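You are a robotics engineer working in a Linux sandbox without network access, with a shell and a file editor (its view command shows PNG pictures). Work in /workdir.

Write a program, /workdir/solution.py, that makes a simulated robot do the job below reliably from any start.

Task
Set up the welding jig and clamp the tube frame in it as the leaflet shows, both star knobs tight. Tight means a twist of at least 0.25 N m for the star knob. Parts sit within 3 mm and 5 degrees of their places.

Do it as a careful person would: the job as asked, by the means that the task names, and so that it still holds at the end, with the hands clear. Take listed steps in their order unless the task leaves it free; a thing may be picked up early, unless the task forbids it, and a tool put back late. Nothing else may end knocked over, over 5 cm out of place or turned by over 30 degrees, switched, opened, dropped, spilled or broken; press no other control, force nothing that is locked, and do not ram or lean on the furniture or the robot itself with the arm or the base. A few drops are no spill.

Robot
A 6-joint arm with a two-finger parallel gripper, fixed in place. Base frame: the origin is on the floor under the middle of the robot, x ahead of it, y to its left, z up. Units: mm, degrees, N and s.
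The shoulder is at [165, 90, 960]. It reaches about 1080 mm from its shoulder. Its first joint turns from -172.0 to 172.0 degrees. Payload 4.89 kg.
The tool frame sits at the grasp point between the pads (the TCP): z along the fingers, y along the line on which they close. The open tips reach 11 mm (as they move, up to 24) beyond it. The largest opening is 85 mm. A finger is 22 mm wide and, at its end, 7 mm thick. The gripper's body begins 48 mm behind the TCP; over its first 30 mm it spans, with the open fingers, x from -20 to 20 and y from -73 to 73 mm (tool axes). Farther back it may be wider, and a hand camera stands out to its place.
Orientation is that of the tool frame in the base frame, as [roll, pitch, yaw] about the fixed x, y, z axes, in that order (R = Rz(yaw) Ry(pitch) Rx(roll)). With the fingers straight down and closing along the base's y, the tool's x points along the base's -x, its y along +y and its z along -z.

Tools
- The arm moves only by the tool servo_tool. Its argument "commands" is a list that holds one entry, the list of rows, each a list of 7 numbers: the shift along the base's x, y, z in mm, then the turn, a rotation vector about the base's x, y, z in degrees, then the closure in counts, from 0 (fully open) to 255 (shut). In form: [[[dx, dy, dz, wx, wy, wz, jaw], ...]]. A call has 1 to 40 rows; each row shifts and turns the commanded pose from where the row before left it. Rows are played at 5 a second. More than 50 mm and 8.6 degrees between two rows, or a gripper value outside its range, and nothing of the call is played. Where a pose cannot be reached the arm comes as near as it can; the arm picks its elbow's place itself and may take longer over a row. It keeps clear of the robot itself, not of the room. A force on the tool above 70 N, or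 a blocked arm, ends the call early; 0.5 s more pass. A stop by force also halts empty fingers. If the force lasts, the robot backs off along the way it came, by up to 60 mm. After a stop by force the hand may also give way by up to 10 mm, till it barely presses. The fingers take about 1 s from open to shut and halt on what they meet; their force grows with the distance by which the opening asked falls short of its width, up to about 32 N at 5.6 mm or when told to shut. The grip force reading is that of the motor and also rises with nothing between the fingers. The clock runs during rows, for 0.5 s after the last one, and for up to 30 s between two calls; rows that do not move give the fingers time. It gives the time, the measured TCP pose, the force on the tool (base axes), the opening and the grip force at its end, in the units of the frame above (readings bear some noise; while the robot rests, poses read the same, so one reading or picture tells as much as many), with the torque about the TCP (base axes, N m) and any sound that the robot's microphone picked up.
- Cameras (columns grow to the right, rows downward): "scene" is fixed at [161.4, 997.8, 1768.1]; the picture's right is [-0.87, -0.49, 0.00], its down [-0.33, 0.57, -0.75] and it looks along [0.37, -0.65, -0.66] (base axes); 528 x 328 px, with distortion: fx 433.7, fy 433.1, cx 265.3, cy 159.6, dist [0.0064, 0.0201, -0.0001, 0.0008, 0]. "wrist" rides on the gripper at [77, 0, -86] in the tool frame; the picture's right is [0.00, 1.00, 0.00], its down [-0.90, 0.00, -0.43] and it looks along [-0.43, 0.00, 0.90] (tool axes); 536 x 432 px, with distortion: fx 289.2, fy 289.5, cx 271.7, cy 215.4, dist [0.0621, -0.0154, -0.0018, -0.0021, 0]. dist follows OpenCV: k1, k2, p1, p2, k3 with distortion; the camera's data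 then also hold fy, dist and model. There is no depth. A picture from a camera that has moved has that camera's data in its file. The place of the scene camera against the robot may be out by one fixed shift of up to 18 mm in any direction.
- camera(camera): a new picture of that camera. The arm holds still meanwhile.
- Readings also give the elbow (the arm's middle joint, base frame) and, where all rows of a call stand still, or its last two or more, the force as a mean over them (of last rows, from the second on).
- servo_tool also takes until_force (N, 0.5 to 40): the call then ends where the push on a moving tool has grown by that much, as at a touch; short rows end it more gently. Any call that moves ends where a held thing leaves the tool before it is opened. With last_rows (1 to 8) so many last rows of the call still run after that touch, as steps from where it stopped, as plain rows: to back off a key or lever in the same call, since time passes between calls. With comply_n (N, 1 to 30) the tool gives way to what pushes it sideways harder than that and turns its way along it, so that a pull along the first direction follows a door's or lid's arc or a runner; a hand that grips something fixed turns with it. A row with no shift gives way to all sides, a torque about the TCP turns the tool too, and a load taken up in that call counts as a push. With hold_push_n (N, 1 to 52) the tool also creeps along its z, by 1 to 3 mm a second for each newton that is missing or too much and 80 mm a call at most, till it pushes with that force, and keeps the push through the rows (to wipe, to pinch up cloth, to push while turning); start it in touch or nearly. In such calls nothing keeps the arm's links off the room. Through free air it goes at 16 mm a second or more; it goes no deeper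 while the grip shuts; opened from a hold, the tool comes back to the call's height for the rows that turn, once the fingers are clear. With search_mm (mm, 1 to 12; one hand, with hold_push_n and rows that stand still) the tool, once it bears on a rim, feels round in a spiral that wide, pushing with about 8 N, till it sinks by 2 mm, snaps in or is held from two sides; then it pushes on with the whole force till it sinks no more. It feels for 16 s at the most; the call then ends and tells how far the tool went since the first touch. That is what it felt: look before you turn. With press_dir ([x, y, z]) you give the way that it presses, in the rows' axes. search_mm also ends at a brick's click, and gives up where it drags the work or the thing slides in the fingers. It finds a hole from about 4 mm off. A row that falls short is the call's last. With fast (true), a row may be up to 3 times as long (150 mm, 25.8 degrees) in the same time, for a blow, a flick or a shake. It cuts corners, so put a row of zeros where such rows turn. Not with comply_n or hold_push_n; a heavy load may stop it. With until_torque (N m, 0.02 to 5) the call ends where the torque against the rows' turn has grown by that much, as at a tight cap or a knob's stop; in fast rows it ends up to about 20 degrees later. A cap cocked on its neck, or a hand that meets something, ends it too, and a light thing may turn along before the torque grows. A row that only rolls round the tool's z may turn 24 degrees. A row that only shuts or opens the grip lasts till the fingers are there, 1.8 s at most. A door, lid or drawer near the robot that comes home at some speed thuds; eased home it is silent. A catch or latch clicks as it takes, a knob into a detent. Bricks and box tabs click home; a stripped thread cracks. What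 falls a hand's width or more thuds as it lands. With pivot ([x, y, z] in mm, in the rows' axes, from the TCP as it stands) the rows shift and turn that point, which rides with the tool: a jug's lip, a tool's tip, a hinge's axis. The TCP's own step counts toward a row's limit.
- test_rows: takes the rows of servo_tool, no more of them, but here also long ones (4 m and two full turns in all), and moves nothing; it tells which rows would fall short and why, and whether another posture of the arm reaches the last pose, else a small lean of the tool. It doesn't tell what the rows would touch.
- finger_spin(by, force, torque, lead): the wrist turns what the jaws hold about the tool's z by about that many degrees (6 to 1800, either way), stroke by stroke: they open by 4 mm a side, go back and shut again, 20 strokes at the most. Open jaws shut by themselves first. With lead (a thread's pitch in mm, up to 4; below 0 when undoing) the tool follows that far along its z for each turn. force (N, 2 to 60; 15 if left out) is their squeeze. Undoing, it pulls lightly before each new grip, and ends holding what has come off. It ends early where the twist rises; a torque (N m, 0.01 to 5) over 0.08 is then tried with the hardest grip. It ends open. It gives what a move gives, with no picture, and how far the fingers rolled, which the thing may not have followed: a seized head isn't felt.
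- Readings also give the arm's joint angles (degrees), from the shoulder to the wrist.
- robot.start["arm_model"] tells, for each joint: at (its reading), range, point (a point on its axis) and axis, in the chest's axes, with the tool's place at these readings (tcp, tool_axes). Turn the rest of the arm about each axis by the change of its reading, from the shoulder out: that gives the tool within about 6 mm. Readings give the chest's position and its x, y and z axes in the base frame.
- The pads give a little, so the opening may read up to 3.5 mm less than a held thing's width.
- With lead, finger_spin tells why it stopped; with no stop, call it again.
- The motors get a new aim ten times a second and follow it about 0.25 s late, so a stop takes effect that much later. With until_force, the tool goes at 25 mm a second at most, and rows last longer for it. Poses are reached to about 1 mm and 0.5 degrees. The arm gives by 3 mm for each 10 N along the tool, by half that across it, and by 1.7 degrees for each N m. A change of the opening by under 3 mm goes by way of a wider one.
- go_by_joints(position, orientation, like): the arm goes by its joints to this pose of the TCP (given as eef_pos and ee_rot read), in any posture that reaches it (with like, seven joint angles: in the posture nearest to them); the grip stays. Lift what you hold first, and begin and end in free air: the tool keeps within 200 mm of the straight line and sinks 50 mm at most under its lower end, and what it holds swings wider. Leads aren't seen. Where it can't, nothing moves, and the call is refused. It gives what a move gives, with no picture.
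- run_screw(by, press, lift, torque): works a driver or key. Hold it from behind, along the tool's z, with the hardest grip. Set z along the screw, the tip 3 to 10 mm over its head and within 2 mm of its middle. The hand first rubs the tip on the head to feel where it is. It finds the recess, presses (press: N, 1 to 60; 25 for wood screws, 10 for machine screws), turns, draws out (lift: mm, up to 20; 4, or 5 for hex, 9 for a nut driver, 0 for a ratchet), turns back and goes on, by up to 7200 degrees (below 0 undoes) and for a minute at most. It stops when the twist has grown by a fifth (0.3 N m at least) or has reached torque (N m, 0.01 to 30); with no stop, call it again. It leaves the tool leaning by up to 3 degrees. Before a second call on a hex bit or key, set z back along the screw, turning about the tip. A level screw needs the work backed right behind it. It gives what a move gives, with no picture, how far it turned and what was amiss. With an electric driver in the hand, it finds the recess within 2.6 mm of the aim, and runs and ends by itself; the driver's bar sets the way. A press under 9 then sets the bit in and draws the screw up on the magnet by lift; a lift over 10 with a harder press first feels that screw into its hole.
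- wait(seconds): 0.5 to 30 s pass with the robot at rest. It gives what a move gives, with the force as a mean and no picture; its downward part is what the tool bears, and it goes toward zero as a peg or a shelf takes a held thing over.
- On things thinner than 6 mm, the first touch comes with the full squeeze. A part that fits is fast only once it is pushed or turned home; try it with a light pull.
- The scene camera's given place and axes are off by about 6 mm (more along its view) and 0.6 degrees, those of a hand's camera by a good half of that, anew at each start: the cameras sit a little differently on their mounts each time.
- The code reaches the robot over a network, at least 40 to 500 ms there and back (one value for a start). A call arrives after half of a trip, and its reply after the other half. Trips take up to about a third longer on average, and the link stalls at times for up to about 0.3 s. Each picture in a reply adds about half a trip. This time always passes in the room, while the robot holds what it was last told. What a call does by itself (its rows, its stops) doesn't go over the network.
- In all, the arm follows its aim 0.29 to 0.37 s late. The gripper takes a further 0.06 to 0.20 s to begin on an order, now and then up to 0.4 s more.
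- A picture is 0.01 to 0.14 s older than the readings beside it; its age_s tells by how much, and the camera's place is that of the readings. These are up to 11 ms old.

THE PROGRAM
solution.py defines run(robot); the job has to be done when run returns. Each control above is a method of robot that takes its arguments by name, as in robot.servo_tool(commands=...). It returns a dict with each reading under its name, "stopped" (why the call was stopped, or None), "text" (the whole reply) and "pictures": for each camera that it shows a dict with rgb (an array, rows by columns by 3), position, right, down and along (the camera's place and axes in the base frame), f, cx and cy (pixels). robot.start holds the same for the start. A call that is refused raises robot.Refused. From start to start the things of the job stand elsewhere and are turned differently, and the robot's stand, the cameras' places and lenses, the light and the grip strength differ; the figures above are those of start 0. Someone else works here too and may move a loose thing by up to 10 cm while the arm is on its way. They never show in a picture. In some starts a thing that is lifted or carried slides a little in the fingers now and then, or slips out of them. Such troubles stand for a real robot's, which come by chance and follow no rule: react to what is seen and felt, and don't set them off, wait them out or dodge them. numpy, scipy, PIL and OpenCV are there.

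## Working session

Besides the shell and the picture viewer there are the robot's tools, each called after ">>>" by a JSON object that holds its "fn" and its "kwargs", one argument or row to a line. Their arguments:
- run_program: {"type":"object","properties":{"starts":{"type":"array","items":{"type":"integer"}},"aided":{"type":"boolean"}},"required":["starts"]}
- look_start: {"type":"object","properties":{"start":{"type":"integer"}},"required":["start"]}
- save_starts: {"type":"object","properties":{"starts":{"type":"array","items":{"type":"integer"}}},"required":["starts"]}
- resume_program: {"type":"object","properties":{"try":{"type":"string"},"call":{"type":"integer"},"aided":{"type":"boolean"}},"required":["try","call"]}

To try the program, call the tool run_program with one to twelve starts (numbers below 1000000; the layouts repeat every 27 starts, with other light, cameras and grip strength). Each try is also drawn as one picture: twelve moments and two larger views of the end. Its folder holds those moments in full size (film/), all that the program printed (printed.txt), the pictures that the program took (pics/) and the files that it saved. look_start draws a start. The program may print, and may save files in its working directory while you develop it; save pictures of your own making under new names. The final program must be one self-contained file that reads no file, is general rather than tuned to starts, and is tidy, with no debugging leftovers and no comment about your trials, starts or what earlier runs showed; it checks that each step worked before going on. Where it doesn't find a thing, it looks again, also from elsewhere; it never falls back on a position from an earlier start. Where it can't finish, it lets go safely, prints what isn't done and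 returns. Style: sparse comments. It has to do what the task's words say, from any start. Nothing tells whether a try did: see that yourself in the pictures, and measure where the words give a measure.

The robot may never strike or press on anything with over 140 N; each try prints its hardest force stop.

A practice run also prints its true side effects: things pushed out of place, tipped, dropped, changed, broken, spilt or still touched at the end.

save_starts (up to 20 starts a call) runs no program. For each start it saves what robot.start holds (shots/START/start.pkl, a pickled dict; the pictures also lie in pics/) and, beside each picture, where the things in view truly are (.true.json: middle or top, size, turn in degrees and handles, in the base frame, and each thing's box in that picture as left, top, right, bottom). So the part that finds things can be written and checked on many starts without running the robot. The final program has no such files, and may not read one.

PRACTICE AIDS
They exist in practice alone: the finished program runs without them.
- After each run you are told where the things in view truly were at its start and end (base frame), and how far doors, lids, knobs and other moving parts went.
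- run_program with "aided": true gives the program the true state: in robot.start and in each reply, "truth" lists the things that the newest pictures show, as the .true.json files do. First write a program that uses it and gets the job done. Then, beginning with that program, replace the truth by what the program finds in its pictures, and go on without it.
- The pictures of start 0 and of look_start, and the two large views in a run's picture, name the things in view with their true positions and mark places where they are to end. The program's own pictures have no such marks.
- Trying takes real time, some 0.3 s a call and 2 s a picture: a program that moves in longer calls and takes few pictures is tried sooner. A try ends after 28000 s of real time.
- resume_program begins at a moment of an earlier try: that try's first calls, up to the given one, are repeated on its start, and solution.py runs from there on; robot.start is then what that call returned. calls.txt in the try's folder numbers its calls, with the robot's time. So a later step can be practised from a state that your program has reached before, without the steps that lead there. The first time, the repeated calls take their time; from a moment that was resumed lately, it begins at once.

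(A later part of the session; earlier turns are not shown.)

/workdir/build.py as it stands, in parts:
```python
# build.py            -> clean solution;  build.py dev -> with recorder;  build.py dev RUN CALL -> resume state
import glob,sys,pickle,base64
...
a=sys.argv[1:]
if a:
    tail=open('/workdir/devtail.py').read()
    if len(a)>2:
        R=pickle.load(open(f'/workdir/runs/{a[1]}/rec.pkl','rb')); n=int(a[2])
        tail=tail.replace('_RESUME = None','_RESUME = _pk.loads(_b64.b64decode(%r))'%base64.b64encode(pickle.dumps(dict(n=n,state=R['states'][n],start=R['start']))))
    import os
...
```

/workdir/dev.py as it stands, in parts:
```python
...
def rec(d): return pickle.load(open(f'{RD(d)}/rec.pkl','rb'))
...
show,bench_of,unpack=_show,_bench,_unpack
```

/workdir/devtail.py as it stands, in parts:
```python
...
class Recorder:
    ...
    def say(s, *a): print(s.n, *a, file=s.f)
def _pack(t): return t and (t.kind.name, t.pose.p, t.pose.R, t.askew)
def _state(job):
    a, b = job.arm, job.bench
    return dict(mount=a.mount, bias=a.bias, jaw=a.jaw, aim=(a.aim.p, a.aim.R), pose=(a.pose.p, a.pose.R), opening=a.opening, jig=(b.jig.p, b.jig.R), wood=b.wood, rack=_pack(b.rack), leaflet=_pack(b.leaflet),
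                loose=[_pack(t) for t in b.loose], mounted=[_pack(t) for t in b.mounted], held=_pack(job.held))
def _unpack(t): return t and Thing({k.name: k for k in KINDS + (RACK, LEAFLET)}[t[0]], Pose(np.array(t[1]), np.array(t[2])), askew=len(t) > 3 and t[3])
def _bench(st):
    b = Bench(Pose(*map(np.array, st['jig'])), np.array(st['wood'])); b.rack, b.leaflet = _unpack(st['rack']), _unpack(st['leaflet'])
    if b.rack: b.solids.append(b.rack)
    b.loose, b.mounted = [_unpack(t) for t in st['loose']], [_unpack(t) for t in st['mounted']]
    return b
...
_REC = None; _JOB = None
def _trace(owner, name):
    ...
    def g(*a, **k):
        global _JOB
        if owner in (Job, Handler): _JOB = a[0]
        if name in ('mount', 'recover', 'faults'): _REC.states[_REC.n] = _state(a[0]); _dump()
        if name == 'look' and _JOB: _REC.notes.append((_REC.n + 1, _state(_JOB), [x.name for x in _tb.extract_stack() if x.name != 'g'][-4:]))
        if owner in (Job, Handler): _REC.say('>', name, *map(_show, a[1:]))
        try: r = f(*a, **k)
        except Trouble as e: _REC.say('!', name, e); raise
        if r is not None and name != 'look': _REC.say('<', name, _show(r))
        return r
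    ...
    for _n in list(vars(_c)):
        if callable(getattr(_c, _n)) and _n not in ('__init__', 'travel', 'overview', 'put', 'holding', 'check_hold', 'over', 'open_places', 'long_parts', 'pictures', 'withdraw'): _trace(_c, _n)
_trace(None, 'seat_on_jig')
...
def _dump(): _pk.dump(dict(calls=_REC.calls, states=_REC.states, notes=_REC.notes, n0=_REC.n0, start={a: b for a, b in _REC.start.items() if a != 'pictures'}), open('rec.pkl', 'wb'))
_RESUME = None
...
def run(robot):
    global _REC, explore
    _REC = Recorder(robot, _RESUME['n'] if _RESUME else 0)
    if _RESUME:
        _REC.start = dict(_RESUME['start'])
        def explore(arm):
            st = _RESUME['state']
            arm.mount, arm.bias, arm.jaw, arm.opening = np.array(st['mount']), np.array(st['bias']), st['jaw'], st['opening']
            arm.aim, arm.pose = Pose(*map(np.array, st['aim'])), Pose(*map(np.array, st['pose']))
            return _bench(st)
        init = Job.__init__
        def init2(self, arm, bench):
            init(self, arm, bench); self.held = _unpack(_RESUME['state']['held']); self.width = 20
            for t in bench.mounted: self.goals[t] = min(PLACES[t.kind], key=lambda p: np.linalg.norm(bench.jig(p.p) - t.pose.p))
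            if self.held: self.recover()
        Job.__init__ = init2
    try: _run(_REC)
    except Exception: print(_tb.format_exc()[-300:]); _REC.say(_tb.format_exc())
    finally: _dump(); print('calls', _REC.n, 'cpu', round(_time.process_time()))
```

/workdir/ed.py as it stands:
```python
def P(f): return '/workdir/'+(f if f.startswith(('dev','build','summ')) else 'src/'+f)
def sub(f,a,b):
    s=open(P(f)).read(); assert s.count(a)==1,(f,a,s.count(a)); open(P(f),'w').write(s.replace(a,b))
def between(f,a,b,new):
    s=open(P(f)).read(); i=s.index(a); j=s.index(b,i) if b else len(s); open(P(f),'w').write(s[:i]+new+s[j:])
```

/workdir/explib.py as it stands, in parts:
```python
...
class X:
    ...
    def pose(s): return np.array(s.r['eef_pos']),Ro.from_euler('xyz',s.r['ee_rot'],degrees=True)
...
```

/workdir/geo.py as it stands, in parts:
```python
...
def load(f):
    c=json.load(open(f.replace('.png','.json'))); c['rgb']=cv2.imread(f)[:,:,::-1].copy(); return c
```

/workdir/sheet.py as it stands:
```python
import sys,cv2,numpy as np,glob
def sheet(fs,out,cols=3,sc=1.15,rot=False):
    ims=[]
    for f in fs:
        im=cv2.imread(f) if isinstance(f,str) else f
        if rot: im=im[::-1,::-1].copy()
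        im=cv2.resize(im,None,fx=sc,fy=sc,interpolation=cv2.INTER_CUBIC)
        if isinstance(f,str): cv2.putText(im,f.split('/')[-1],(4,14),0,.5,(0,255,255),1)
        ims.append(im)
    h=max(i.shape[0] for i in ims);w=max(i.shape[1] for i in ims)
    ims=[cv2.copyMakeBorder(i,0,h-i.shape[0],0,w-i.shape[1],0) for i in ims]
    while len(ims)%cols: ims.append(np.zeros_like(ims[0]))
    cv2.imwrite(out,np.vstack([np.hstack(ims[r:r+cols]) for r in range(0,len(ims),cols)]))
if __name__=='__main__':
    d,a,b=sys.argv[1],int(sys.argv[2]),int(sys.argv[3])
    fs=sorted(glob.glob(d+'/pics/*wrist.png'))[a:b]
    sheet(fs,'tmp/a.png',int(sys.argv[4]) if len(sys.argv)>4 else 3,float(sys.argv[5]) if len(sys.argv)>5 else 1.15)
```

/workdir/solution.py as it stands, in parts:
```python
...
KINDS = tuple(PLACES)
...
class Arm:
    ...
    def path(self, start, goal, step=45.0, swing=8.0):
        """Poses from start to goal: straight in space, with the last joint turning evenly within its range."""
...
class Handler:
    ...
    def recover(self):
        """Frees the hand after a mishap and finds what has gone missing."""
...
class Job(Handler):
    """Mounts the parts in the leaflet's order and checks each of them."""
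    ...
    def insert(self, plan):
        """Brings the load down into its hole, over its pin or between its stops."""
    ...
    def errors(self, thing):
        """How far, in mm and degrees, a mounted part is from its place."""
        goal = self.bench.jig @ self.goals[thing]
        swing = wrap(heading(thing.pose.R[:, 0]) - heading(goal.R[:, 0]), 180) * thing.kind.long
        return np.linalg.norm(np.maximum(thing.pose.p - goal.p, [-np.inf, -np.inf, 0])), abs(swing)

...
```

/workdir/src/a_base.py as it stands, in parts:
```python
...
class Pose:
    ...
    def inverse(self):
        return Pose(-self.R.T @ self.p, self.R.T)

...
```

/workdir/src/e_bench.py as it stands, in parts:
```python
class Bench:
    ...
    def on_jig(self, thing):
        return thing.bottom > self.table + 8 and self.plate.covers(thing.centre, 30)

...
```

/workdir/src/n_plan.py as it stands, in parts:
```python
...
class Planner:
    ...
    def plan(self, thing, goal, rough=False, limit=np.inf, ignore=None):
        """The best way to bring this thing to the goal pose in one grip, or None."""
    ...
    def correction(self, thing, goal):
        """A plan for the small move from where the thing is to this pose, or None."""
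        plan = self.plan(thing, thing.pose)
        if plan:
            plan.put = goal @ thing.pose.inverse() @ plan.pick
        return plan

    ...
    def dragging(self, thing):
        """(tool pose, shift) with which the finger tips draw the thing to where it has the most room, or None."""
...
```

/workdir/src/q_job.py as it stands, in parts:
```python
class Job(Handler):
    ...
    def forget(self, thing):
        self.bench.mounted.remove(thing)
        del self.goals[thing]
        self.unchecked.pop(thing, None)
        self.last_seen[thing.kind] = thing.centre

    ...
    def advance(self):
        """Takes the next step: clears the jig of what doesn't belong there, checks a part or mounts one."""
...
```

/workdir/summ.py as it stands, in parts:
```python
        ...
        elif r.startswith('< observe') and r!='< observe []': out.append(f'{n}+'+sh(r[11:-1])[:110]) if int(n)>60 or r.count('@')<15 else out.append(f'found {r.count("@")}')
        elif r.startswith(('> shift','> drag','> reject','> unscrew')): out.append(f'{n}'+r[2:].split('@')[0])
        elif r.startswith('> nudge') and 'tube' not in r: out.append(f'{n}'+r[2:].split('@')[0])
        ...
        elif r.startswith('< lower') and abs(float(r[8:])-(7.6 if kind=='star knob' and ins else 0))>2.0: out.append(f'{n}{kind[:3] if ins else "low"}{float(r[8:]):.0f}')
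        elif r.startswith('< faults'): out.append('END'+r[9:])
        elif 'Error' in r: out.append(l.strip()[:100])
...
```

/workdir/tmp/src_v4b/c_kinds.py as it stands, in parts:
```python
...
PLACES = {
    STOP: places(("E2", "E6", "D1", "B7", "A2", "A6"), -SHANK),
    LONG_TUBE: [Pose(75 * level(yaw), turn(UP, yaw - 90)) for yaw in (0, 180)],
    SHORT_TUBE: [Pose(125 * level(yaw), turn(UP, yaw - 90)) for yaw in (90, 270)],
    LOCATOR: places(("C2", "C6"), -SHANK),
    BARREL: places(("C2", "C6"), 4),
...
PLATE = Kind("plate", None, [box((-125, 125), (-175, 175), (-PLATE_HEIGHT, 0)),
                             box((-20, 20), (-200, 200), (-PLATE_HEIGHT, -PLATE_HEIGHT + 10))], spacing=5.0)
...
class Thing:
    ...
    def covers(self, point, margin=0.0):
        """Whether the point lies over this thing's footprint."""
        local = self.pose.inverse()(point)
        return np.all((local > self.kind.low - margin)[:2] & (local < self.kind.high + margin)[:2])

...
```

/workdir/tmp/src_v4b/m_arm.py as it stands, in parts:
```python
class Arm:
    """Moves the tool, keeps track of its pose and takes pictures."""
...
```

```bash
cd /workdir && cat src/d_find.py
```

```text
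def chroma(rgb):
    smooth = cv2.GaussianBlur(rgb, (0, 0), 0.7) + 4.0
    return np.log(smooth[..., [0, 2]] / smooth[..., 1:2])


def wood_tone(view, guess=(0.24, -0.33), spread=0.2):
    """The bench top's chroma in this picture."""
    tones, tone = chroma(view.rgb)[view.clear > 0][::5], np.array(guess)
    for width in (spread, 0.08):
        near = np.abs(tones - tone).max(1) < width
        if near.sum() > 1500:
            tone = np.median(tones[near], 0)
    return tone


def stand_out(values, plain):
    """The values less those of the plain pixels round about."""
    values = (values - np.median(values[plain] if plain.any() else values)).astype(np.float32)
    plain = cv2.erode(plain.astype(np.float32), np.ones((5, 5)))
    filled = cv2.blur(values * plain, (61, 61)) / (cv2.blur(plain, (61, 61)) + 1e-3)
    around = cv2.medianBlur(np.clip(np.where(plain > 0, values, filled) * 80 + 128.5, 0, 255).astype(np.uint8), 81)
    return values - (around - 128.0) / 80


def colour_evidence(view, wood):
    """For each colour, a map that is positive where the picture has that colour."""
    red, blue = np.moveaxis(chroma(view.rgb) - wood_tone(view, wood, 0.08), 2, 0)
    grey = (0.36 * blue - 0.24 * red) / 0.18
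    gleam = np.minimum((-red - blue - 0.13) / 0.06, (0.14 - np.abs(red + 0.19)) / 0.03)
    maps = {"brass": np.maximum(np.minimum((-blue - 0.25) / 0.15, (0.5 - red) / 0.15), gleam),
            "red": (red - 0.45) / 0.25,
            "steel": np.minimum.reduce([(grey - 0.3) / 0.2, (1.65 - grey) / 0.2, -gleam]),
            "blue": (grey - 1.6) / 0.3}
    brown = (grey < 0.45) & (maps["brass"] < 0) & (maps["red"] < 0)
    shade = np.log(cv2.GaussianBlur(view.rgb[..., 1], (0, 0), 0.7) + 4.0)
    rusty = stand_out(2.0 * (red + blue) - 0.8 * shade, brown & (view.clear > 0))
    maps["rust"] = np.where(brown | ((rusty > 1.0) & (grey < 0.9) & (red < 0.45)), (rusty - 0.25) / 0.15, -1)
    maps["brown"] = np.minimum(np.where(brown, 1.0, -1.0), (red + 0.06) / 0.04)
    maps["knob"] = np.maximum.reduce([maps["red"], maps["steel"], (rusty - 0.6) / 0.3])
    return {name: values.astype(np.float32) for name, values in maps.items()}


def twisted(pose, about, twist):
    """The pose shifted by twist[:3] and turned about a point by the rotation vector twist[3:] (degrees)."""
    spin = Rotation.from_rotvec(twist[3:], degrees=True).as_matrix()
    return Pose(about + spin @ (pose.p - about) + twist[:3], spin @ pose.R)


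def align(thing, views, freedoms, measure, reaches, stiffness=0.05, contour=Thing.outline, swell=False):
    """Moves the thing along these twists till its outline lies on the edges that measure() finds.

    With swell, the edges may all lie a little outside or inside the outline, as those of colour patches do.
    """
    freedoms, total = np.array(freedoms, float), np.zeros(len(freedoms) + 1)
    springs = np.r_[np.full(len(freedoms), stiffness), 4.0]
    for reach in reaches:
        slopes, offsets, weights = [], [], []
        for view in views:
            points, pixels, normals = contour(thing, view)
            offset, weight = measure(view, points, pixels, normals, reach)
            moves = freedoms[:, None, :3] + np.cross(np.radians(freedoms[:, None, 3:]), points - thing.centre)
            slopes.append(np.sum((view.project(points + 0.1 * moves) - pixels) * normals, 2).T * 10)
            offsets.append(offset)
            weights.append(weight)
        slopes, offsets, weights = np.vstack(slopes), np.concatenate(offsets), np.concatenate(weights)
        slopes, step = np.c_[slopes, np.full(len(slopes), float(swell))], np.zeros(len(total))
        for scale in (reach, reach / 2, reach / 4, reach / 4):
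            trust = weights / (1 + ((offsets - slopes @ step) / scale) ** 2)
            step = np.linalg.solve(slopes.T * trust @ slopes + np.diag(springs), slopes.T * trust @ offsets - springs * total)
        total[:-1] += step[:-1]
        thing.pose = twisted(thing.pose, thing.centre, step[:-1] @ freedoms)


def sharp_edges(view, points, pixels, normals, reach, steepest=np.inf):
    offset, strength = view.edges(pixels, normals, reach, steepest=steepest)
    return offset, np.clip(strength / (0.1 * view.sample(view.rgb, pixels).mean(1) + 2) - 0.3, 0, 1)


def edge_scores(view, thing, twists, contour, steepest=np.inf):
    """For each twist of the thing, how much of its contour then lies on edges of the picture (0 to 1)."""
    points, _, normals = contour(thing, view)
    spins = Rotation.from_rotvec(twists[:, 3:], degrees=True).as_matrix()
    pixels = view.project((points - thing.centre) @ spins.transpose(0, 2, 1) + (thing.centre + twists[:, None, :3]))
    across = sum(view.sample(slope, pixels) * normals[:, i, None] for i, slope in enumerate(view.slopes))
    seen = view.sees(pixels)
    return np.sum(np.tanh(np.linalg.norm(np.minimum(across, steepest), axis=2)) * seen, 1) / (seen.sum(1) + 10)


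def resting_freedoms(thing):
    """The ways in which a thing that rests on a level surface can move and look different."""
    round_from_above = not thing.kind.period and abs(thing.pose.R[2, 2]) > 0.98
    return np.eye(6)[[0, 1] if round_from_above else [0, 1, 5]]


class Finder:
    """Explains the coloured patches in a set of pictures by known shapes."""

    def __init__(self, bench, views, known=()):
        self.bench, self.views = bench, views
        self.maps = {view: bench.evidence(view) for view in views}
        self.known = bench.solids + bench.studs
        for thing in known:
            self.explain(thing)

    def explain(self, thing):
        """Blanks the evidence that a known thing accounts for. Other parts may lie on a long one."""
        self.known.append(thing)
        others = {"brass", "red", "steel"} - {thing.kind.colour} if thing.kind.long else ()
        for view in self.showing(thing):
            maps, covered = self.maps[view], cv2.dilate(view.draw(thing.blocks()), np.ones((5, 5))) > 0
            for colour, values in maps.items():
                if colour not in others:
                    values[covered] = 0
            maps["knob"][covered] = np.maximum(maps["red"][covered], 0)

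    def showing(self, thing):
        return [view for view in self.views if view.frames(thing.pose(thing.kind.cloud[::23])).any()]

    def visible(self, view, points):
        """Which of the points no known thing hides."""
        eye, middle = view.pose.p, points.mean(0)
        aside = np.linalg.norm(np.cross([thing.centre - eye for thing in self.known], unit(middle - eye)), axis=1)
        spread, hidden = np.linalg.norm(points - middle, axis=1).max(), np.zeros(len(points), bool)
        for thing, far in zip(self.known, aside):
            if far < thing.kind.radius + spread:
                hidden |= thing.hides(eye, points)
        return ~hidden

    def edges(self, view, points, pixels, normals, reach):
        offset, strength = view.edges(pixels, normals, reach)
        weight = np.clip(strength / (0.03 * view.sample(view.rgb, pixels).mean(1) + 1.5) - 0.5, 0, 1)
        return offset, weight * self.visible(view, points)

    def crispness(self, thing):
        """The share of the thing's visible contours that lies on edges of the pictures."""
        hits = count = 0.0
        for view in self.showing(thing):
            points, pixels, normals = thing.contours(view)
            offset, weight = self.edges(view, points, pixels, normals, 3.0)
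            hits += weight @ np.exp(-0.5 * (offset / 1.2) ** 2)
            count += np.sum(self.visible(view, points) & view.sees(pixels - 4 * normals) & view.sees(pixels + 4 * normals))
        return hits / (count + 10)

    def transitions(self, colour):
        def measure(view, points, pixels, normals, reach):
            steps = np.arange(-reach - 2.0, reach + 2.01, 0.5)
            values = view.sample(self.maps[view][colour], pixels[:, None] + normals[:, None] * steps[None, :, None])
            drop = -ndimage.gaussian_filter1d(values, 2.0, axis=1, order=1)
            best = 4 + np.argmax((drop * np.exp(-0.3 * (steps / reach) ** 2))[:, 4:-4], 1)
            rows = np.arange(len(pixels))
            inner, outer = values[rows, best - 4], values[rows, best + 4]
            window = np.maximum(drop[rows[:, None], best[:, None] + np.arange(-3, 4)], 1e-6) ** 2
            offset = steps[best] + 0.5 * (window @ np.arange(-3, 4)) / window.sum(1)
            return offset, np.clip(np.minimum(inner, -outer) * 2, 0, 1) * self.visible(view, points)
        return measure

    def judge(self, thing):
        """How well the outline fits (0 to 1), how much of it the best view shows, and the area it explains."""
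        good = counted = shown = gain = 0.0
        for view in self.showing(thing):
            values = self.maps[view][thing.kind.colour]
            points, pixels, normals = thing.outline(view)
            size = np.sort(thing.kind.high - thing.kind.low)[1] * view.focal[0] / np.linalg.norm(thing.centre - view.pose.p)
            margin = np.clip(size / 9, 2.0, 4.0)
            inner, outer = view.sample(values, pixels - 0.9 * margin * normals), view.sample(values, pixels + 1.2 * margin * normals)
            known = (np.abs(inner) > 0.01) & (np.abs(outer) > 0.01) & self.visible(view, points)
            crisp = sharp_edges(view, points, pixels, normals, 2.0)[1] > 0.2 if thing.kind is BARREL else True
            good += np.sum(known & (inner > 0) & (outer < 0) & crisp)
            counted += known.sum()
            shown = max(shown, known.mean())
            core = thing.pose(thing.kind.core)
            gain += np.mean(view.sample(values, view.project(core)) * self.visible(view, core)) * view.draw(thing.blocks()).sum()
        return good / max(counted, 1) * (0.7 if thing.kind is KNOB and not self.cap_agrees(thing) else 1), shown, gain

    def cap_agrees(self, knob):
        """Whether the knob's red cap shows just where this pose has it facing a camera."""
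        votes = 0.0
        for view in self.showing(knob):
            facing = unit(view.pose.p - knob.centre) @ knob.pose.R[:, 2]
            end = knob.pose([[0, 0, KNOB.height * (facing > 0)]])
            votes += facing * view.sample(self.maps[view]["red"], view.project(end))[0] * (abs(facing) > 0.35)
        return votes >= 0

    def guess(self, view, pixel, kind, rest, floor, sunk):
        """The pose of this kind, in this rest on this level, that best covers the patch round the pixel."""
        points = kind.core @ rest.T
        lift = floor - sunk - (kind.corners @ rest[2]).min()
        span = kind.high - kind.low
        long_side = np.argmax(span) if kind.period else 2
        along = np.linspace(-0.45, 0.45, int(span[long_side] / 7) + 2)
        spine = (kind.middle + np.outer(along, span * np.eye(3)[long_side])) @ rest.T
        period = kind.period if rest[2, 2] > 0.98 else 360.0 if kind.period or rest[2, 2] > -0.98 else 0.0
        yaws = np.arange(0, max(period, 1), 4.0 if span.max() > 100 else 15.0)
        spins = Rotation.from_rotvec(np.outer(yaws, UP), degrees=True).as_matrix()
        hits = view.on_level(np.tile(pixel, (len(spine), 1)), lift + spine[:, 2])
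        origins = hits[None] - np.einsum("yij,sj->ysi", spins, spine)
        above = points[:, 2] + lift >= floor
        clouds = (origins[:, :, None] + np.einsum("yij,pj->ypi", spins, points)[:, None]).reshape(-1, len(points), 3)
        cover = lambda v, which: v.sample(self.maps[v][kind.colour], v.project(clouds[which])) * above
        leaders = np.argsort(-cover(view, slice(None)).sum(1))[:120]
        votes = np.hstack([cover(v, leaders) for v in self.views if v is view or v.frames(clouds[leaders[0]]).any()])
        best = np.argmax(votes.sum(1))
        yaw, place = np.unravel_index(leaders[best], origins.shape[:2])
        return Thing(kind, Pose(origins[yaw, place], spins[yaw] @ rest), votes[best].sum() / (np.abs(votes[best]).sum() + 1))

    def fit(self, thing, reaches=(10, 6, 4, 2.5)):
        """Fits the thing to the colour patches; returns how much it is worth as an explanation of them."""
        views = self.showing(thing)
        if views:
            freedoms = np.eye(6) if thing.askew and len(views) > 1 else resting_freedoms(thing)
            align(thing, views, freedoms, self.transitions(thing.kind.colour), reaches, swell=True)
        thing.quality, shown, gain = self.judge(thing)
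        sound = thing.quality > 0.6 and shown > 0.4 and thing.bottom > self.bench.table - 3
        return gain * thing.quality ** 2 if sound else 0.0

    def snap(self, thing, reaches=(4, 3, 2)):
        """A copy of the thing that is fitted to the edges; its quality tells how well."""
        trial, views = Thing(thing.kind, thing.pose, askew=thing.askew), self.showing(thing)
        if views:
            freedoms = np.eye(6) if thing.askew and len(views) > 1 else resting_freedoms(thing)
            align(trial, views, freedoms, self.edges, reaches, 0.2, Thing.contours)
            trial.quality = self.crispness(trial)
        return trial

    def seek(self, thing):
        """The resting pose near this one in which the thing's contours best follow the edges."""
        twists = np.pad(box(*[np.arange(-7.5, 8, 1.5)] * 2, (0,)), ((0, 0), (0, 3)))
        lying = abs(thing.pose.R[2, 2]) < 0.9 and thing.kind.height < 30
        yaws = (0,) if thing.kind.long else range(0, 360, 20) if lying else range(0, 60, 15) if thing.kind is KNOB else (0,)
        options = []
        for yaw in yaws:
            turned = Thing(thing.kind, twisted(thing.pose, thing.centre, yaw * np.eye(6)[5]))
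            scores = sum((edge_scores(view, turned, twists, Thing.contours) for view in self.showing(thing)), np.zeros(len(twists)))
            options.append((scores.max(), turned.pose.moved(twists[np.argmax(scores), :3])))
        return self.snap(Thing(thing.kind, max(options, key=lambda option: option[0])[1]))

    def guesses(self, view, pixel, kind, thorough):
        """Poses in which this kind may be resting at the pixel."""
        floors = self.bench.floors(view, pixel, [thing for thing in self.known if thorough and thing.kind.colour and thing.kind.long])
        rests = kind.rests if thorough else kind.rests[:2 if kind in (STOP, LOCATOR) else 1]
        ways = list(itertools.product(rests, floors, [0.0]))
        if kind in (STOP, LOCATOR):
            ways += [(kind.rests[0], floor, SHANK) for floor in self.bench.floors(view, pixel)[1:]]
        for rest, floor, sunk in ways:
            thing = self.guess(view, pixel, kind, rest, floor, sunk)
            if thing.quality > 0.15 and self.bench.bears(thing, floor):
                if kind.period == 360 or abs(rest[2, 2]) < 0.5 and kind in ONE_WAY_UP:
                    yield Thing(kind, twisted(thing.pose, thing.centre, 180.0 * np.eye(6)[5]))
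                yield thing

    def identify(self, view, pixel, radius, kinds, lost):
        """The thing that best explains the patch of this radius (mm) round the pixel, or None."""
        guesses = []
        for kind in kinds:
            sides = np.sort(kind.high - kind.low)
            if 0.22 * sides[0] < radius < 1.2 * sides[1] and view.sample(self.maps[view][kind.colour], [pixel])[0] > 0:
                guesses += self.guesses(view, pixel, kind, kind in lost)
        fits = [Thing(guess.kind, guess.pose) for guess in guesses]
        worths = [self.fit(thing) * (1.0 if thing.upright or thing.kind.long else 0.85) for thing in fits]
        best = fits[np.argmax(worths)] if max(worths, default=0) > 0 else None
        if best and best.quality > 0.9 and best.bottom < self.bench.table + 2 and best.kind is not BARREL:
            return best
        options = [self.seek(guess) for guess in guesses if guess.kind in lost]
        options += [self.snap(thing) for thing in fits if thing.kind in lost or thing is best]
        for thing in sorted((thing for thing in fits if thing.kind in lost), key=lambda thing: -self.judge(thing)[2])[:4]:
            trial = Thing(thing.kind, thing.pose, askew=True)
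            self.fit(trial, (14, 10, 10, 6, 4, 2.5))
            options.append(self.snap(trial, (6, 6, 4, 3, 2)))
        for thing in sorted((thing for thing in options if thing.kind in lost), key=lambda thing: -thing.quality)[:3]:
            options.append(self.snap(Thing(thing.kind, thing.pose, askew=True), (6, 6, 4, 3, 2)))
        ranked = [(self.merit(thing), thing) for thing in options if thing.quality > 0.45]
        merit, thing = max(ranked, key=lambda option: option[0], default=(0, None))
        return thing if merit > 0 else best if best and best.quality > 0.85 else None

    def merit(self, thing):
        """How much a thing that was fitted to the edges is worth as an explanation of the pictures."""
        agreement, shown, gain = self.judge(thing)
        sound = agreement > 0.3 and (shown > 0.25 or thing.quality > 0.66) and thing.bottom > self.bench.table - 3
        if sound and (thing.askew or thing.kind.long or not thing.upright):
            gap = min(other.gap(thing.cloud()) for other in self.known)
            sound = gap > -6 and (gap < 6 or thing.bottom < self.bench.table + 3)
        return np.sqrt(max(gain, 0) * agreement) * (thing.quality - 0.06 * thing.askew) ** 3 * sound

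    def patches(self, colours):
        """(radius in mm, view, pixel, colour) of the middles of all patches, the well seen ones first."""
        found = []
        for view, colour in itertools.product(self.views, colours):
            mask = cv2.morphologyEx((self.maps[view][colour] > 0).astype(np.uint8), cv2.MORPH_CLOSE, np.ones((3, 3)))
            depth = cv2.distanceTransform(np.pad(mask, 1), cv2.DIST_L2, 5)[1:-1, 1:-1]
            peaks = np.argwhere((depth == ndimage.maximum_filter(depth, 15)) & (depth > 2.4))
            taken = []
            for row, column in peaks:
                if all(np.hypot(row - r, column - c) > 12 for r, c in taken):
                    taken.append((row, column))
                    pixel = np.array([column, row], float)
                    distance = np.linalg.norm(view.on_level([pixel], self.bench.table + 15)[0] - view.pose.p)
                    found.append((depth[row, column] * distance / view.focal[0], distance, view, pixel, colour))
        return sorted(found, key=lambda patch: -patch[0] / patch[1])

    def ring_score(self, view, centres):
        """How clearly each centre is a dark bore in a lighter brown ring."""
        shade = np.log(view.rgb.mean(2) + 4.0)
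        around = view.project(centres[:, None] + ring(9.0, 0, 12))
        inside = view.sample(shade, view.project(centres[:, None] + ring(3.5, 0, 6))).mean(1)
        brown = np.mean(view.sample(self.maps[view]["brown"], around) > 0, 1) > 0.7
        seen = np.all(view.sees(around), 1)
        return np.where(brown & seen, view.sample(shade, around).min(1) - inside, 0)

    def standing_barrels(self, patches):
        """Barrels on end differ little from the wood, so they are known by their bore."""
        barrels = []
        for _, _, view, pixel, colour in patches:
            for floor in self.bench.floors(view, pixel) if colour == "rust" else ():
                centres = view.on_level([pixel], floor + 22) + box(*[np.arange(-12, 12.1, 1.5)] * 2, (0,))
                score = self.ring_score(view, centres)
                barrel = Thing(BARREL, Pose(centres[np.argmax(score)] - 22 * UP), 1.0)
                if score.max() > 0.3 and self.bench.bears(barrel, floor):
                    top = barrel.pose(22 * UP) + box(*[np.arange(-3, 3.1, 1.5)] * 2, (0,))
                    scores = {v: self.ring_score(v, top).max() for v in self.showing(barrel)}
                    if max(scores.values(), default=0) > 0.6:
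                        views = [v for v in scores if scores[v] > 0.3]
                        align(barrel, views, resting_freedoms(barrel), sharp_edges, (3, 2), contour=Thing.rims)
                        barrels.append(barrel)
                        self.explain(barrel)
        return barrels

    def confirm(self, thing, least):
        """Refits a thing that was seen before; False if the pictures show that it is no longer there."""
        if thing.kind is BARREL and thing.upright:
            top = thing.pose(22 * UP) + box(*[np.arange(-4, 4.1, 1.0)] * 2, (0,))
            views = [v for v in self.views if self.visible(v, thing.pose(ring(14, 22))).all()
                     and np.all(v.sample(self.maps[v]["brown"], v.project(thing.pose(ring(14, 22)))) != 0)]
            good = [v for v in views if self.ring_score(v, top).max() > 0.25]
            if good:
                thing.pose = Pose(top[np.argmax(self.ring_score(good[-1], top))] - 22 * UP)
                align(thing, good, resting_freedoms(thing), sharp_edges, (3, 2), contour=Thing.rims)
            return bool(good) or not views
        trial = Thing(thing.kind, thing.pose, askew=thing.askew)
        if self.judge(trial)[1] < 0.5:
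            return True
        fitted = self.fit(trial, (5, 3, 2)) > 0
        if trial.quality < 0.9:
            snapped = self.snap(thing)
            if snapped.quality > least - 0.12 and self.judge(snapped)[2] > 0:
                thing.pose = snapped.pose if snapped.quality > 0.5 else thing.pose
                return True
        if fitted and self.judge(trial)[1] > 0.8:
            thing.pose = trial.pose
        return trial.quality > least

    def find(self, kinds, lost=()):
        """Things of these kinds that the pictures show. Lost ones may have come to rest in any way."""
        patches, lost = self.patches({kind.colour for kind in kinds} - {"knob"}), list(lost)
        things = self.standing_barrels(patches) if BARREL in kinds else []
        for radius, _, view, pixel, colour in sorted(patches, key=lambda patch: patch[4] == "rust"):
            if view.sample(self.maps[view][colour], [pixel])[0] > 0 and (BARREL in lost or colour != "rust"):
                thing = self.identify(view, pixel, radius, [k for k in kinds if k.colour == colour or k is KNOB], lost)
                if thing:
                    things.append(thing)
                    self.explain(thing)
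                    if thing.kind in lost and thing.quality > 0.7:
                        lost.remove(thing.kind)
        return things
```

```bash
cd /workdir && cat > tmp/e2.py <<'EOF'
import sys; sys.path.insert(0,'/workdir')
from ed import *
sub('devtail.py',"""held=_pack(job.held))""","""held=_pack(job.held), width=job.width,
                last_seen={k.name: v for k, v in job.last_seen.items()}, unchecked=[b.mounted.index(t) for t in job.unchecked], unknown=[_pack(t) for t in b.unknown])""")
sub('devtail.py',"if name in ('mount', 'recover', 'faults'): _REC.states[_REC.n] = _state(a[0]); _dump()",
"""if name in ('advance', 'recover', 'stand_clear'):
            _REC.states.setdefault(_REC.n, _state(a[0]))
            if name != 'advance' or not a[0].unchecked: _dump()
        if name == 'stand_clear': _REC.say('END', [round(float(max(a[0].errors(t))), 1) for t in a[0].bench.mounted if t.kind.long])""")
sub('devtail.py',"'open_places', 'long_parts', 'pictures', 'withdraw')","'open_places', 'misfits', 'pictures', 'withdraw')")
sub('devtail.py',"""self.width = 20
""","""self.width = _RESUME['state'].get('width', 20)
            self.last_seen = {k: np.array(v) for k in KINDS for n, v in _RESUME['state'].get('last_seen', {}).items() if n == k.name}
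            self.unchecked = {bench.mounted[i]: 1.5 for i in _RESUME['state'].get('unchecked', [])}
""")
sub('devtail.py',"""            if self.held: self.recover()
        Job.__init__ = init2""","""        Job.__init__ = init2
        do = Job.do
        def do2(self):
            try: exec(_RESUME.get('pre', ''), globals(), dict(self=self)); self.recover()
            except Trouble: 
                try: self.recover()
                except Trouble: pass
            return do(self)
        Job.do = do2""")
sub('build.py',"state=R['states'][n],start=R['start'])","state=R['states'][n],start=R['start'],pre=__import__('os').environ.get('PRE',''))")
sub('summ.py',"('> shift','> drag','> reject','> unscrew')","('> shift','> drag','> take_off','> recount','> forget','> make_room')")
sub('summ.py',"elif r.startswith('< faults'): out.append('END'+r[9:])","elif r.startswith('END'): out.append(r)")
EOF
python tmp/e2.py && python build.py dev && python -c "
import ast;ast.parse(open('solution.py').read())" && python -m pyflakes solution.py 2>&1 | head; python - <<'EOF'
import pickle
for s in (23,25,35,36,38,34):
    R=pickle.load(open(f'/workdir/runs/016_start{s}/rec.pkl','rb'))
    print(s,len(R['calls']),sorted(R['states']))
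EOF
python summ.py 016 23 25 35 36 38 34 | cut -c1-2500
```

```text
python3.13: No module named pyflakes
23 763 [40, 49, 58, 80, 89, 98, 116, 134, 154, 168, 228, 243, 272, 305, 340, 379, 388, 397, 413, 473, 488, 515, 535, 557, 577, 608, 620, 629, 652, 698, 706, 714, 722, 730, 738, 746, 754]
25 880 [43, 65, 80, 99, 119, 137, 158, 189, 222, 234, 243, 275, 314, 333, 351, 360, 369, 391, 401, 410, 463, 486, 504, 524, 559, 567, 577, 598, 704, 810, 830, 838, 846, 854, 862, 870]
35 617 [53, 68, 86, 108, 125, 144, 162, 200, 238, 276, 332, 352, 369, 379, 388, 406, 473, 496, 514, 530, 547, 564, 580, 596, 612]
36 747 [38, 56, 70, 78, 87, 109, 117, 126, 142, 158, 216, 249, 287, 319, 361, 378, 393, 410, 436, 446, 455, 497, 520, 534, 563, 572, 581, 625, 682, 690, 698, 706, 714, 722, 730, 738]
38 594 [39, 58, 78, 100, 118, 139, 159, 188, 223, 235, 244, 279, 326, 344, 354, 363, 425, 443, 473, 495, 539, 558, 568, 594]
34 714 [40, 59, 77, 98, 114, 132, 194, 209, 239, 275, 309, 320, 329, 339, 348, 426, 432, 495, 515, 583, 645]
016_start23 found 20 40INJECT done 46INJECT stop pin 49!injected drop 52+stop pin@[954,-155,753]ax[-0,0.44,0]q1.00 58+stop pin@[954,-156,753]ax[-0.91,0.42,0]q1.00 86INJECT stop pin 89!injected drop 92+stop pin@[679,-151,778]q0.58 98+stop pin@[680,-151,798]q0.78 168shift stop pin 189+stop pin@[870,397,753]ax[-0.51,0.86,0]q1.00 189shift stop pin 202low2 211+stop pin@[619,251,766]q1.00 243+long tube@[746,230,753]q0.96 243!fingers missed long tube n n n n 385INJECT locating pin 388!injected drop 391+locating pin@[775,-45,782]ax[0.75,-0.65,-0.12]q0.57 397+locating pin@[775,-45,782]ax[0.75,-0.65,-0.12]q0.68 413shift locating pin 433+locating pin@[720,251,750]ax[0.86,-0,-0.12]q0.99 433shift locating pin 455+locating pin@[701,231,773]q1.00 468loc-2 550bri15>0 617INJECT star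 knob 620!injected drop 623+star knob@[776,33,785]ax[0,0,-1]q0.65 629+star knob@[776,33,785]ax[-0,0,-1]q0.62 652drag star knob 666+star knob@[780,24,785]ax[0,0,-1]q0.61 666drag star knob 678+star knob@[785,33,785]ax[0.05,-0.04,-1]~q0.67 678drag star knob 690+star knob@[779,31,785]ax[0.07,-0.12,-0.99]~q0.66 690drag star knob 698!arm stopped on its way: fell short 698drag star knob 706!arm stopped on its way: fell short 706drag star knob 714!arm stopped on its way: fell short 714drag star knob 722!arm stopped on its way: fell short 722drag star knob 730!arm stopped on its way: fell short 730drag star knob 738!arm stopped on its way: fell short 738drag star knob 746!arm stopped on its way: fell short 746drag star knob 754!arm stopped on its way: fell short 754drag star knob 762!arm stopped on its way: fell short 

016_start25 found 20 43INJECT done n n 231INJECT short tube 234!injected drop 237+short tube@[833,385,752]q0.98 243+short tube@[833,386,752]q0.99 n n 328loc-2 356INJECT hinge barrel 360!injected drop 363+hinge barrel@[732,-74,783]q1.00 369+hinge barrel@[732,-74,783]q1.00 401!row 12: held thin 404+hinge barrel@[559,-245,751]q0.52 410+hinge barrel@[552,-246,751]ax[-0.24,0.97,0]q0.78 410shift hinge barrel 433+hinge barrel@[699,229,751]q1.00 479bri14>0 564INJECT star knob 567!injected drop 571+star knob@[789,39,788]ax[0.68,0.57,0.47]q0.53 577+star knob@[795,40,784]ax[-0.63,0.61,0.48]~q0.45 598drag star knob 611+star knob@[778,32,785]q0.69 611drag star knob 623+star knob@[792,32,787]ax[0.01,0.61,0.79]~q0.49 623drag star knob 640+star knob@[782,31,785]q0.71 640drag star knob 653+star knob@[782,31,785]q0.70 653drag star knob 665+star knob@[779,35,788]ax[-0.27,0.76,0.59]~q0.71 665drag star knob 678+star knob@[786,31,785]~q0.72 678drag star knob 691+star knob@[778,48,785]q0.71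 691drag star knob 704+star knob@[790,32,785]q0.65 704!no star knob can be gripped 704drag star knob 717+star knob@[778,48,785]q0.71 717drag star knob 731+star knob@[790,32,785]q0.68 731drag star knob 744+star knob@[781,47,785]q0.70 744drag star knob 758+star knob@[779,38,785]q0.74 758drag star knob 770+star knob@[793,35,785]q0.67 770drag star knob 784+star knob@[777,36,785]q0.71 784drag star knob 796+star knob@[793,36,785]q0.67 796drag star knob 810+star knob@[777,33,785]q0.71 810!no star knob can be gripped 810drag star knob 822+star knob@[788,40,788]ax[0.45,0.76,0.47]q0.64 822drag star knob 830!arm stopped on its way: fell short 830drag star knob 838!arm stopped on its way: fell short 838drag star knob 846!arm stopped on its way: fell short 846drag star knob 854!arm stopped on its way: fell short 854drag star knob 

016_start34 found 20 40INJECT done 91sto18>-2 132shift stop pin 153+stop pin@[749,312,752]ax[-0,0.87,0]q0.99 153shift stop pin 165low2 174+stop pin@[749,312,766]q1.00 209+long tube@[341,685,752]q0.96 209!fingers missed long tube n n n 317INJECT short tube 320!injected drop 323+short tube@[565,541,752]ax[-0,-0.98,0]q0.78 329+short tube@[567,533,768]ax[-0.08,-0.99,-0.08]~q0.74,hinge barrel@[530,542,751]q0.59 329shift short tube 339!row 9: held thing 342+short tube@[596,525,752]q0.56 348+short tube@[603,524,756]ax[0.11,-0.85,0.52]~q0.76 348shift short tube 372+short tube@[243,638,752]q0.95 387sho14 n n 432!row 8: held thing 435+locating pin@[898,292,773]q1.00 439+locating pin@[898,292,773]q0.92 459+locating pin@[898,293,773]q0.94 475+locating pin@[898,292,773]q0.73 495+locating pin@[898,293,773]q0.99 508loc21>0 527+locating pin@[905,310,749]ax[0.49,0.86,-0.12]q0.50 547+locating pin@[898,293,773]q0.95 563+locating pin@[898,292,773]q0.72 583+locating pin@[898,293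,773]q0.91 583!no locating pin is to be seen 585+locating pin@[898,293,773]q1.00 589+locating pin@[898,293,773]q0.93 609+locating pin@[897,292,773]q0.71 625+locating pin@[898,292,773]q0.73 645+locating pin@[898,293,773]q0.94 677+locating pin@[898,293,773]q0.91 693+locating pin@[897,292,773]q0.68 713+locating pin@[897,293,773]q0.99 713!no locating pin is to be seen 

016_start35 found 20 38INJECT lonw 53+long tube@[795,186,752]q0.99 53!fingers missed long tube 53SETUP FAILED lonw the fingers missed the long tube 53INJECT done 157sto-2 n n n n n n 347loc-2 376INJECT hinge barrel 379!injected drop 382+long tube@[697,-65,784]q0.91,hinge barrel@[785,-46,783]q0.57 388+hinge barrel@[785,-47,783]ax[-0.98,0.21,0]q0.65 406shift hinge barrel 424+hinge barrel@[699,189,751]q1.00 n n n 473!long tube does not sit in its place 473drag long tube 486+long tube@[808,-160,806]ax[0.99,-0.07,-0.11]~q0.58 486shift long tube 490+long tube@[760,-274,752]q0.97 496!long tube is no longer where it was 498+short tube@[794,-272,784]q0.87 508+long tube@[813,-76,807]ax[-1,0.07,0.06]~q0.54 514+long tube@[687,-68,809]ax[-0.99,-0.11,0]q0.54 514shift long tube 516+locating pin@[627,38,750]ax[-0.06,0.99,-0.12]q0.86 530+long tube@[807,-129,810]~q0.50 530!fingers missed long tube 530shift long tube 547+long tube@[686,-57,809]ax[-0.99,-0.11,0]q0.53 547!fingers missed long tube 547shift long tube 564+long tube@[682,-71,809]ax[-0.99,-0.11,0]q0.50 564!fingers missed long tube 564shift long tube 580+long tube@[814,-51,808]ax[0.99,-0.11,-0.03]~q0.57 580!fingers missed long tube 580shift long tube 596+long tube@[687,-49,809]ax[-0.98,-0.11,0.16]~q0.58 596!fingers missed long tube 596shift long tube 612+long tube@[800,-137,818]ax[0.98,-0.18,-0]~q0.54 612!fingers missed long tube 612shift long tube 616!long tube is no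 longer where it was 

016_start36 found 20 38INJECT done 51sto-2 75INJECT stop pin 78!injected drop 81+stop pin@[774,-152,798]q0.58 87+stop pin@[774,-152,798]q0.79 104sto-2 114INJECT stop pin 117!injected drop 120+stop pin@[704,-308,752]ax[0.97,0.26,0]q0.94 126+stop pin@[704,-308,752]ax[0.96,0.26,0]q0.98 158shift stop pin 180+stop pin@[642,340,752]ax[-0,-1,0]q0.99 180shift stop pin 201+stop pin@[639,340,766]q1.00 n n n n 388loc-2 443INJECT bridge clamp 446!injected drop 449+bridge clamp@[683,-560,752]ax[0.79,0.61,0]q0.94 455+bridge clamp@[685,-561,767]ax[-0,-0.59,-0.13]~q0.94 455shift bridge clamp 475+bridge clamp@[756,223,746]q0.98 490bri14>-0 569INJECT star knob 572!injected drop 575+star knob@[779,-20,787]ax[-0.19,-0.86,0.47]~q0.56 581+star knob@[776,-15,787]ax[0.78,0.34,0.52]~q0.67 581shift star knob 604+star knob@[720,179,753]q1.00 625drag star knob 637+star knob@[795,-11,790]ax[-0.38,0.92,0]q0.45 637drag star knob 650+star knob@[776,-15,786]ax[0.79,0.24,0.56]~q0.70 650drag star knob 662+star knob@[796,-12,790]ax[-0.31,0.95,0]q0.50 662drag star knob 674+star knob@[778,-15,787]ax[0,0.21,0.56]~q0.68 674drag star knob 682!arm stopped on its way: fell short 682drag star knob 690!arm stopped on its way: fell short 690drag star knob 698!arm stopped on its way: fell short 698drag star knob 706!arm stopped on its way: fell short 706drag star knob 714!arm stopped on its way: fell short 714drag star knob 722!arm stopped on its way: fell short 722drag star knob 730!arm stopped on its way: fell short 730drag star knob 738!arm stopped on its way: fell short 738drag star knob 746!arm stopped on its way: fell short 

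016_start38 found 20 39INJECT done 134sto-2 n n 232INJECT short tube 235!injected drop 238+short tube@[652,345,752]q0.98 244+short tube@[652,345,752]q0.94 n n 351INJECT locating pin 354!injected drop 357+locating pin@[813,-340,750]ax[0.64,-0.76,-0.12]q1.00 363+locating pin@[813,-339,750]ax[0.63,-0.76,-0.12]q0.93 363shift locating pin 384+locating pin@[700,201,750]ax[-0.01,-0.99,-0.12]q0.96 384shift locating pin 407+locating pin@[700,180,773]q0.97 488bri14>-0 495shift bridge clamp 515+bridge clamp@[779,180,746]q0.98 532bri15>0 565INJECT washer 568!injected drop 572+washer@[692,-125,819]ax[-1,0.06,0]q0.61 588+washer@[784,-161,784]ax[-0.91,-0.41,0]q0.64 594+washer@[781,-166,787]ax[-0,-1,-0.01]~q0.53 594drag washer 594!washer is out of fingers' reach 594drag washer 594drag washer 594drag washer 594drag washer 594drag washer 594drag washer 594drag washer 
```

```bash
cd /workdir && cat t34.py; cat > t42.py <<'EOF'
# offline: what would advance() do at a state?
from dev import *
import sys
class FakeRobot:
    Refused=Exception
    def __init__(s,start): s.start=start
def job_at(d,n):
    R=rec(d); st=R['states'][n]; arm=Arm(FakeRobot(R['start']))
    arm.mount,arm.bias,arm.jaw,arm.opening=np.array(st['mount']),np.array(st['bias']),st['jaw'],st['opening']
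    arm.aim,arm.pose=Pose(*map(np.array,st['aim'])),Pose(*map(np.array,st['pose']))
    B=_bench(st); job=Job(arm,B)
    for t in B.mounted: job.goals[t]=min(PLACES[t.kind],key=lambda p:np.linalg.norm(B.jig(p.p)-t.pose.p))
    return job
if __name__=='__main__':
  for a in sys.argv[1:]:
    d,n=a.split(':'); job=job_at(d,int(n)); B,P=job.bench,job.planner
    strays=[t for t in B.loose if B.on_jig(t)]; print(a,show(strays),'local',[B.jig.inverse()(t.centre).round(0) for t in strays])
    for k in range(12):
        t0=time.time(); done=[]
        job.shift=lambda thing,place: done.append(('shift',show(thing),show(Thing(thing.kind,place)),show(P.plan(thing,place,True))))
        def take_off(thing):
            print('  take_off',show(thing),show(P.correction(thing,thing.pose))); job.forget(thing)
        job.take_off=take_off
        job.drag=lambda thing: done.append(('drag',show(thing),show(P.dragging(thing) or 'None')))
        try: job.advance()
        except Trouble as e: print('  !',e)
        print('  ',done,round(time.time()-t0,1),'s')
        if done: break
EOF
OMP_NUM_THREADS=1 timeout 550 python -u t42.py 016_start23:652 016_start25:598 016_start36:625 016_start38:594 016_start36:581 016_start35:406
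```

```text
# planner test for things on their side in recorded benches
from dev import *
import sys
class R0: pass
d=sys.argv[1]; R=rec(d); r=R0(); r.start=R['start']; arm=Arm(r); st=R['states'][sorted(R['states'])[int(sys.argv[2])]]
for kind in eval(os.environ.get("K","KINDS")):
  for rest in kind.rests[1:]:
    B=bench_of(st); P=Planner(arm,B)
    th=Thing(kind,Pose(B.jig.p)); pl=P.free_places(th,rest,3)[:3][-1]; th.pose=pl; B.loose.append(th); goal=B.jig@PLACES[kind][-1]; B.mounted=[m for m in B.mounted if KINDS.index(m.kind)<KINDS.index(kind)]
    out=[]; t=time.time()
    for i in range(4):
        if P.plan(th,goal,limit=6): out.append('OK'); break
        s=P.stopover(th,goal)
        if not s: out.append('NONE'); break
        p=P.plan(th,s,True); out.append(show(p)+f' tilt{np.degrees(np.arccos(s.R[2,2])):.0f} {B.jig.inverse()(s.p)[:2].round()}')
        th.pose=s if abs(s.R[2,2])>.98 or abs(s.R[2,2])<.6 else Pose(np.r_[s.p[:2],B.table],turn(UP,heading(s.R[:,0])))
    print(kind.name,rest[2].round(1),*out,f'{time.time()-t:.0f}s',flush=True)Traceback (most recent call last):
  File "/workdir/t42.py", line 16, in <module>
    d,n=a.split(':'); job=job_at(d,int(n)); B,P=job.bench,job.planner
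                          ~~~~~~^^^^^^^^^^
  File "/workdir/t42.py", line 11, in job_at
    B=_bench(st); job=Job(arm,B)
      ^^^^^^
NameError: name '_bench' is not defined. Did you mean: 'Bench'?
```

```bash
cd /workdir && cat > t43.py <<'EOF'
# strays in all recorded states
from dev import *
for f in sorted(glob.glob('runs/01[2-6]_*/rec.pkl')):
    d=f.split('/')[1]; R=rec(d); seen=[]
    S=[(n,st) for n,st in R['states'].items()]+[(n,st) for n,st,_ in R['notes']]
    for n,st in sorted(S,key=lambda x:x[0]):
        jig=Pose(*map(np.array,st['jig'])); pl=Thing(PLATE,jig)
        for t in map(unpack,st['loose']):
            if t.bottom>jig.p[2]-32+8 and pl.covers(t.centre,30) and not any(k is t.kind and np.linalg.norm(c-t.centre)<25 for _,k,c in seen): seen.append((n,t.kind,t.centre))
    log=open(f'runs/{d}/log.txt').read()
    drops=[int(m[1]) for m in re.finditer(r'(\d+) ! \w+ (injected drop|.*held thin|.*left the fingers)',log)]
    if seen: print(d,[(n,k.name,c.round().astype(int).tolist()) for n,k,c in seen][:6],'drops',sorted(set(drops)))
EOF
OMP_NUM_THREADS=1 timeout 550 python -u t43.py
```

```text
013_start12 [(296, 'short tube', [684, 179, 785])] drops []
013_start22 [(311, 'short tube', [216, 395, 785])] drops []
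013_start5 [(239, 'long tube', [650, 13, 785]), (443, 'locating pin', [633, -188, 782]), (451, 'locating pin', [661, 131, 782]), (451, 'locating pin', [735, 130, 782]), (459, 'locating pin', [792, -38, 782]), (721, 'locating pin', [656, -216, 782])] drops [124, 318, 438]
013_start8 [(306, 'short tube', [754, 25, 785])] drops []
013_start9 [(238, 'short tube', [787, 62, 785])] drops [134]
014_start11 [(283, 'short tube', [643, 40, 785]), (386, 'hinge barrel', [760, -88, 783])] drops [381, 431]
014_start13 [(802, 'star knob', [818, -23, 790])] drops [50, 357, 430, 688]
014_start14 [(422, 'bridge clamp', [722, 26, 778]), (426, 'bridge clamp', [712, 32, 803])] drops [416, 486]
014_start16 [(128, 'stop pin', [748, 33, 785]), (333, 'long tube', [753, 197, 785])] drops [49, 82, 123, 164, 328, 347]
014_start19 [(164, 'locating pin', [709, 176, 782]), (207, 'long tube', [711, 98, 785]), (390, 'long tube', [733, 113, 785]), (390, 'washer', [611, 22, 777])] drops [202]
014_start20 [(276, 'short tube', [636, 143, 784]), (276, 'short tube', [786, 164, 784]), (440, 'locating pin', [711, 8, 782]), (500, 'locating pin', [678, 174, 782])] drops [265, 402, 451]
014_start21 [(419, 'washer', [635, -345, 784]), (551, 'washer', [629, -337, 809]), (729, 'washer', [799, -204, 784])] drops [414]
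014_start6 [(328, 'locating pin', [600, -207, 782])] drops [323, 380, 410, 622]
016_start23 [(94, 'stop pin', [680, -152, 779]), (393, 'locating pin', [775, -45, 783]), (625, 'star knob', [776, 34, 786])] drops [49, 89, 388, 620]
016_start24 [(173, 'long tube', [752, 188, 785])] drops [168, 301, 448, 504]
016_start25 [(365, 'hinge barrel', [733, -74, 783]), (573, 'star knob', [790, 40, 788])] drops [234, 360, 401, 567]
016_start26 [(195, 'long tube', [598, 83, 785]), (347, 'locating pin', [636, 266, 782]), (351, 'locating pin', [586, 137, 782]), (442, 'locating pin', [532, 134, 805]), (522, 'bridge clamp', [556, 125, 803]), (584, 'washer', [595, 80, 777])] drops [342, 437, 517, 579]
016_start31 [(53, 'bridge clamp', [790, 259, 781]), (283, 'short tube', [655, 325, 784])] drops [672, 707]
016_start32 [(56, 'short tube', [890, -111, 788]), (78, 'stop pin', [823, 25, 785])] drops [73, 551]
016_start33 [(228, 'long tube', [602, -167, 785]), (517, 'washer', [608, -215, 777])] drops [222, 364, 511]
016_start35 [(384, 'long tube', [697, -65, 785]), (384, 'hinge barrel', [785, -46, 783]), (488, 'long tube', [808, -160, 807]), (500, 'short tube', [794, -273, 785]), (510, 'long tube', [814, -76, 807]), (514, 'long tube', [688, -68, 810])] drops [379]
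016_start36 [(83, 'stop pin', [774, -152, 798]), (577, 'star knob', [779, -20, 788])] drops [78, 117, 446, 572]
016_start38 [(574, 'washer', [693, -125, 820]), (590, 'washer', [785, -161, 784])] drops [235, 354, 568]
```

```bash
cd /workdir && sed -i 's/B=_bench(st)/B=bench_of(st)/' t42.py && OMP_NUM_THREADS=1 timeout 550 python -u t42.py 016_start23:652 016_start25:598 016_start36:625 016_start38:594 016_start36:581 016_start35:406
```

```text
016_start23:652 [star knob@[776.9, 33.7, 785.9]ax[-0.0, 0.0, -1.0]] local [array([26., 83., 13.])]
  ! the star knob is caught in the jig
   [] 155.5 s
  take_off star knob@[750.5, 0.3, 831.6] plan(c0.3 t0,0 w37 o51,45)
   [] 153.9 s
   [('shift', 'star knob@[776.9, 33.7, 785.9]ax[-0.0, 0.0, -1.0]', 'star knob@[700.5, 230.3, 753.9]ax[-0.0, 0.0, -1.0]', 'plan(c10.8 t0,0 w37 o47,45)')] 149.5 s
016_start25:598 [star knob@[795.9, 40.8, 784.1]ax[-0.63, 0.61, 0.48]~] local [array([46., 91., 12.])]
  ! the star knob is caught in the jig
   [] 22.8 s
  take_off star knob@[749.5, -0.1, 831.1] plan(c0.4 t0,0 w37 o51,45)
   [] 22.0 s
  take_off washer@[749.5, -100.1, 814.5] plan(c2.4 t0,0 w24 o38,32)
   [] 21.8 s
  take_off washer@[749.5, -0.1, 814.6] plan(c2.3 t0,0 w24 o38,32)
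   [] 20.6 s
```

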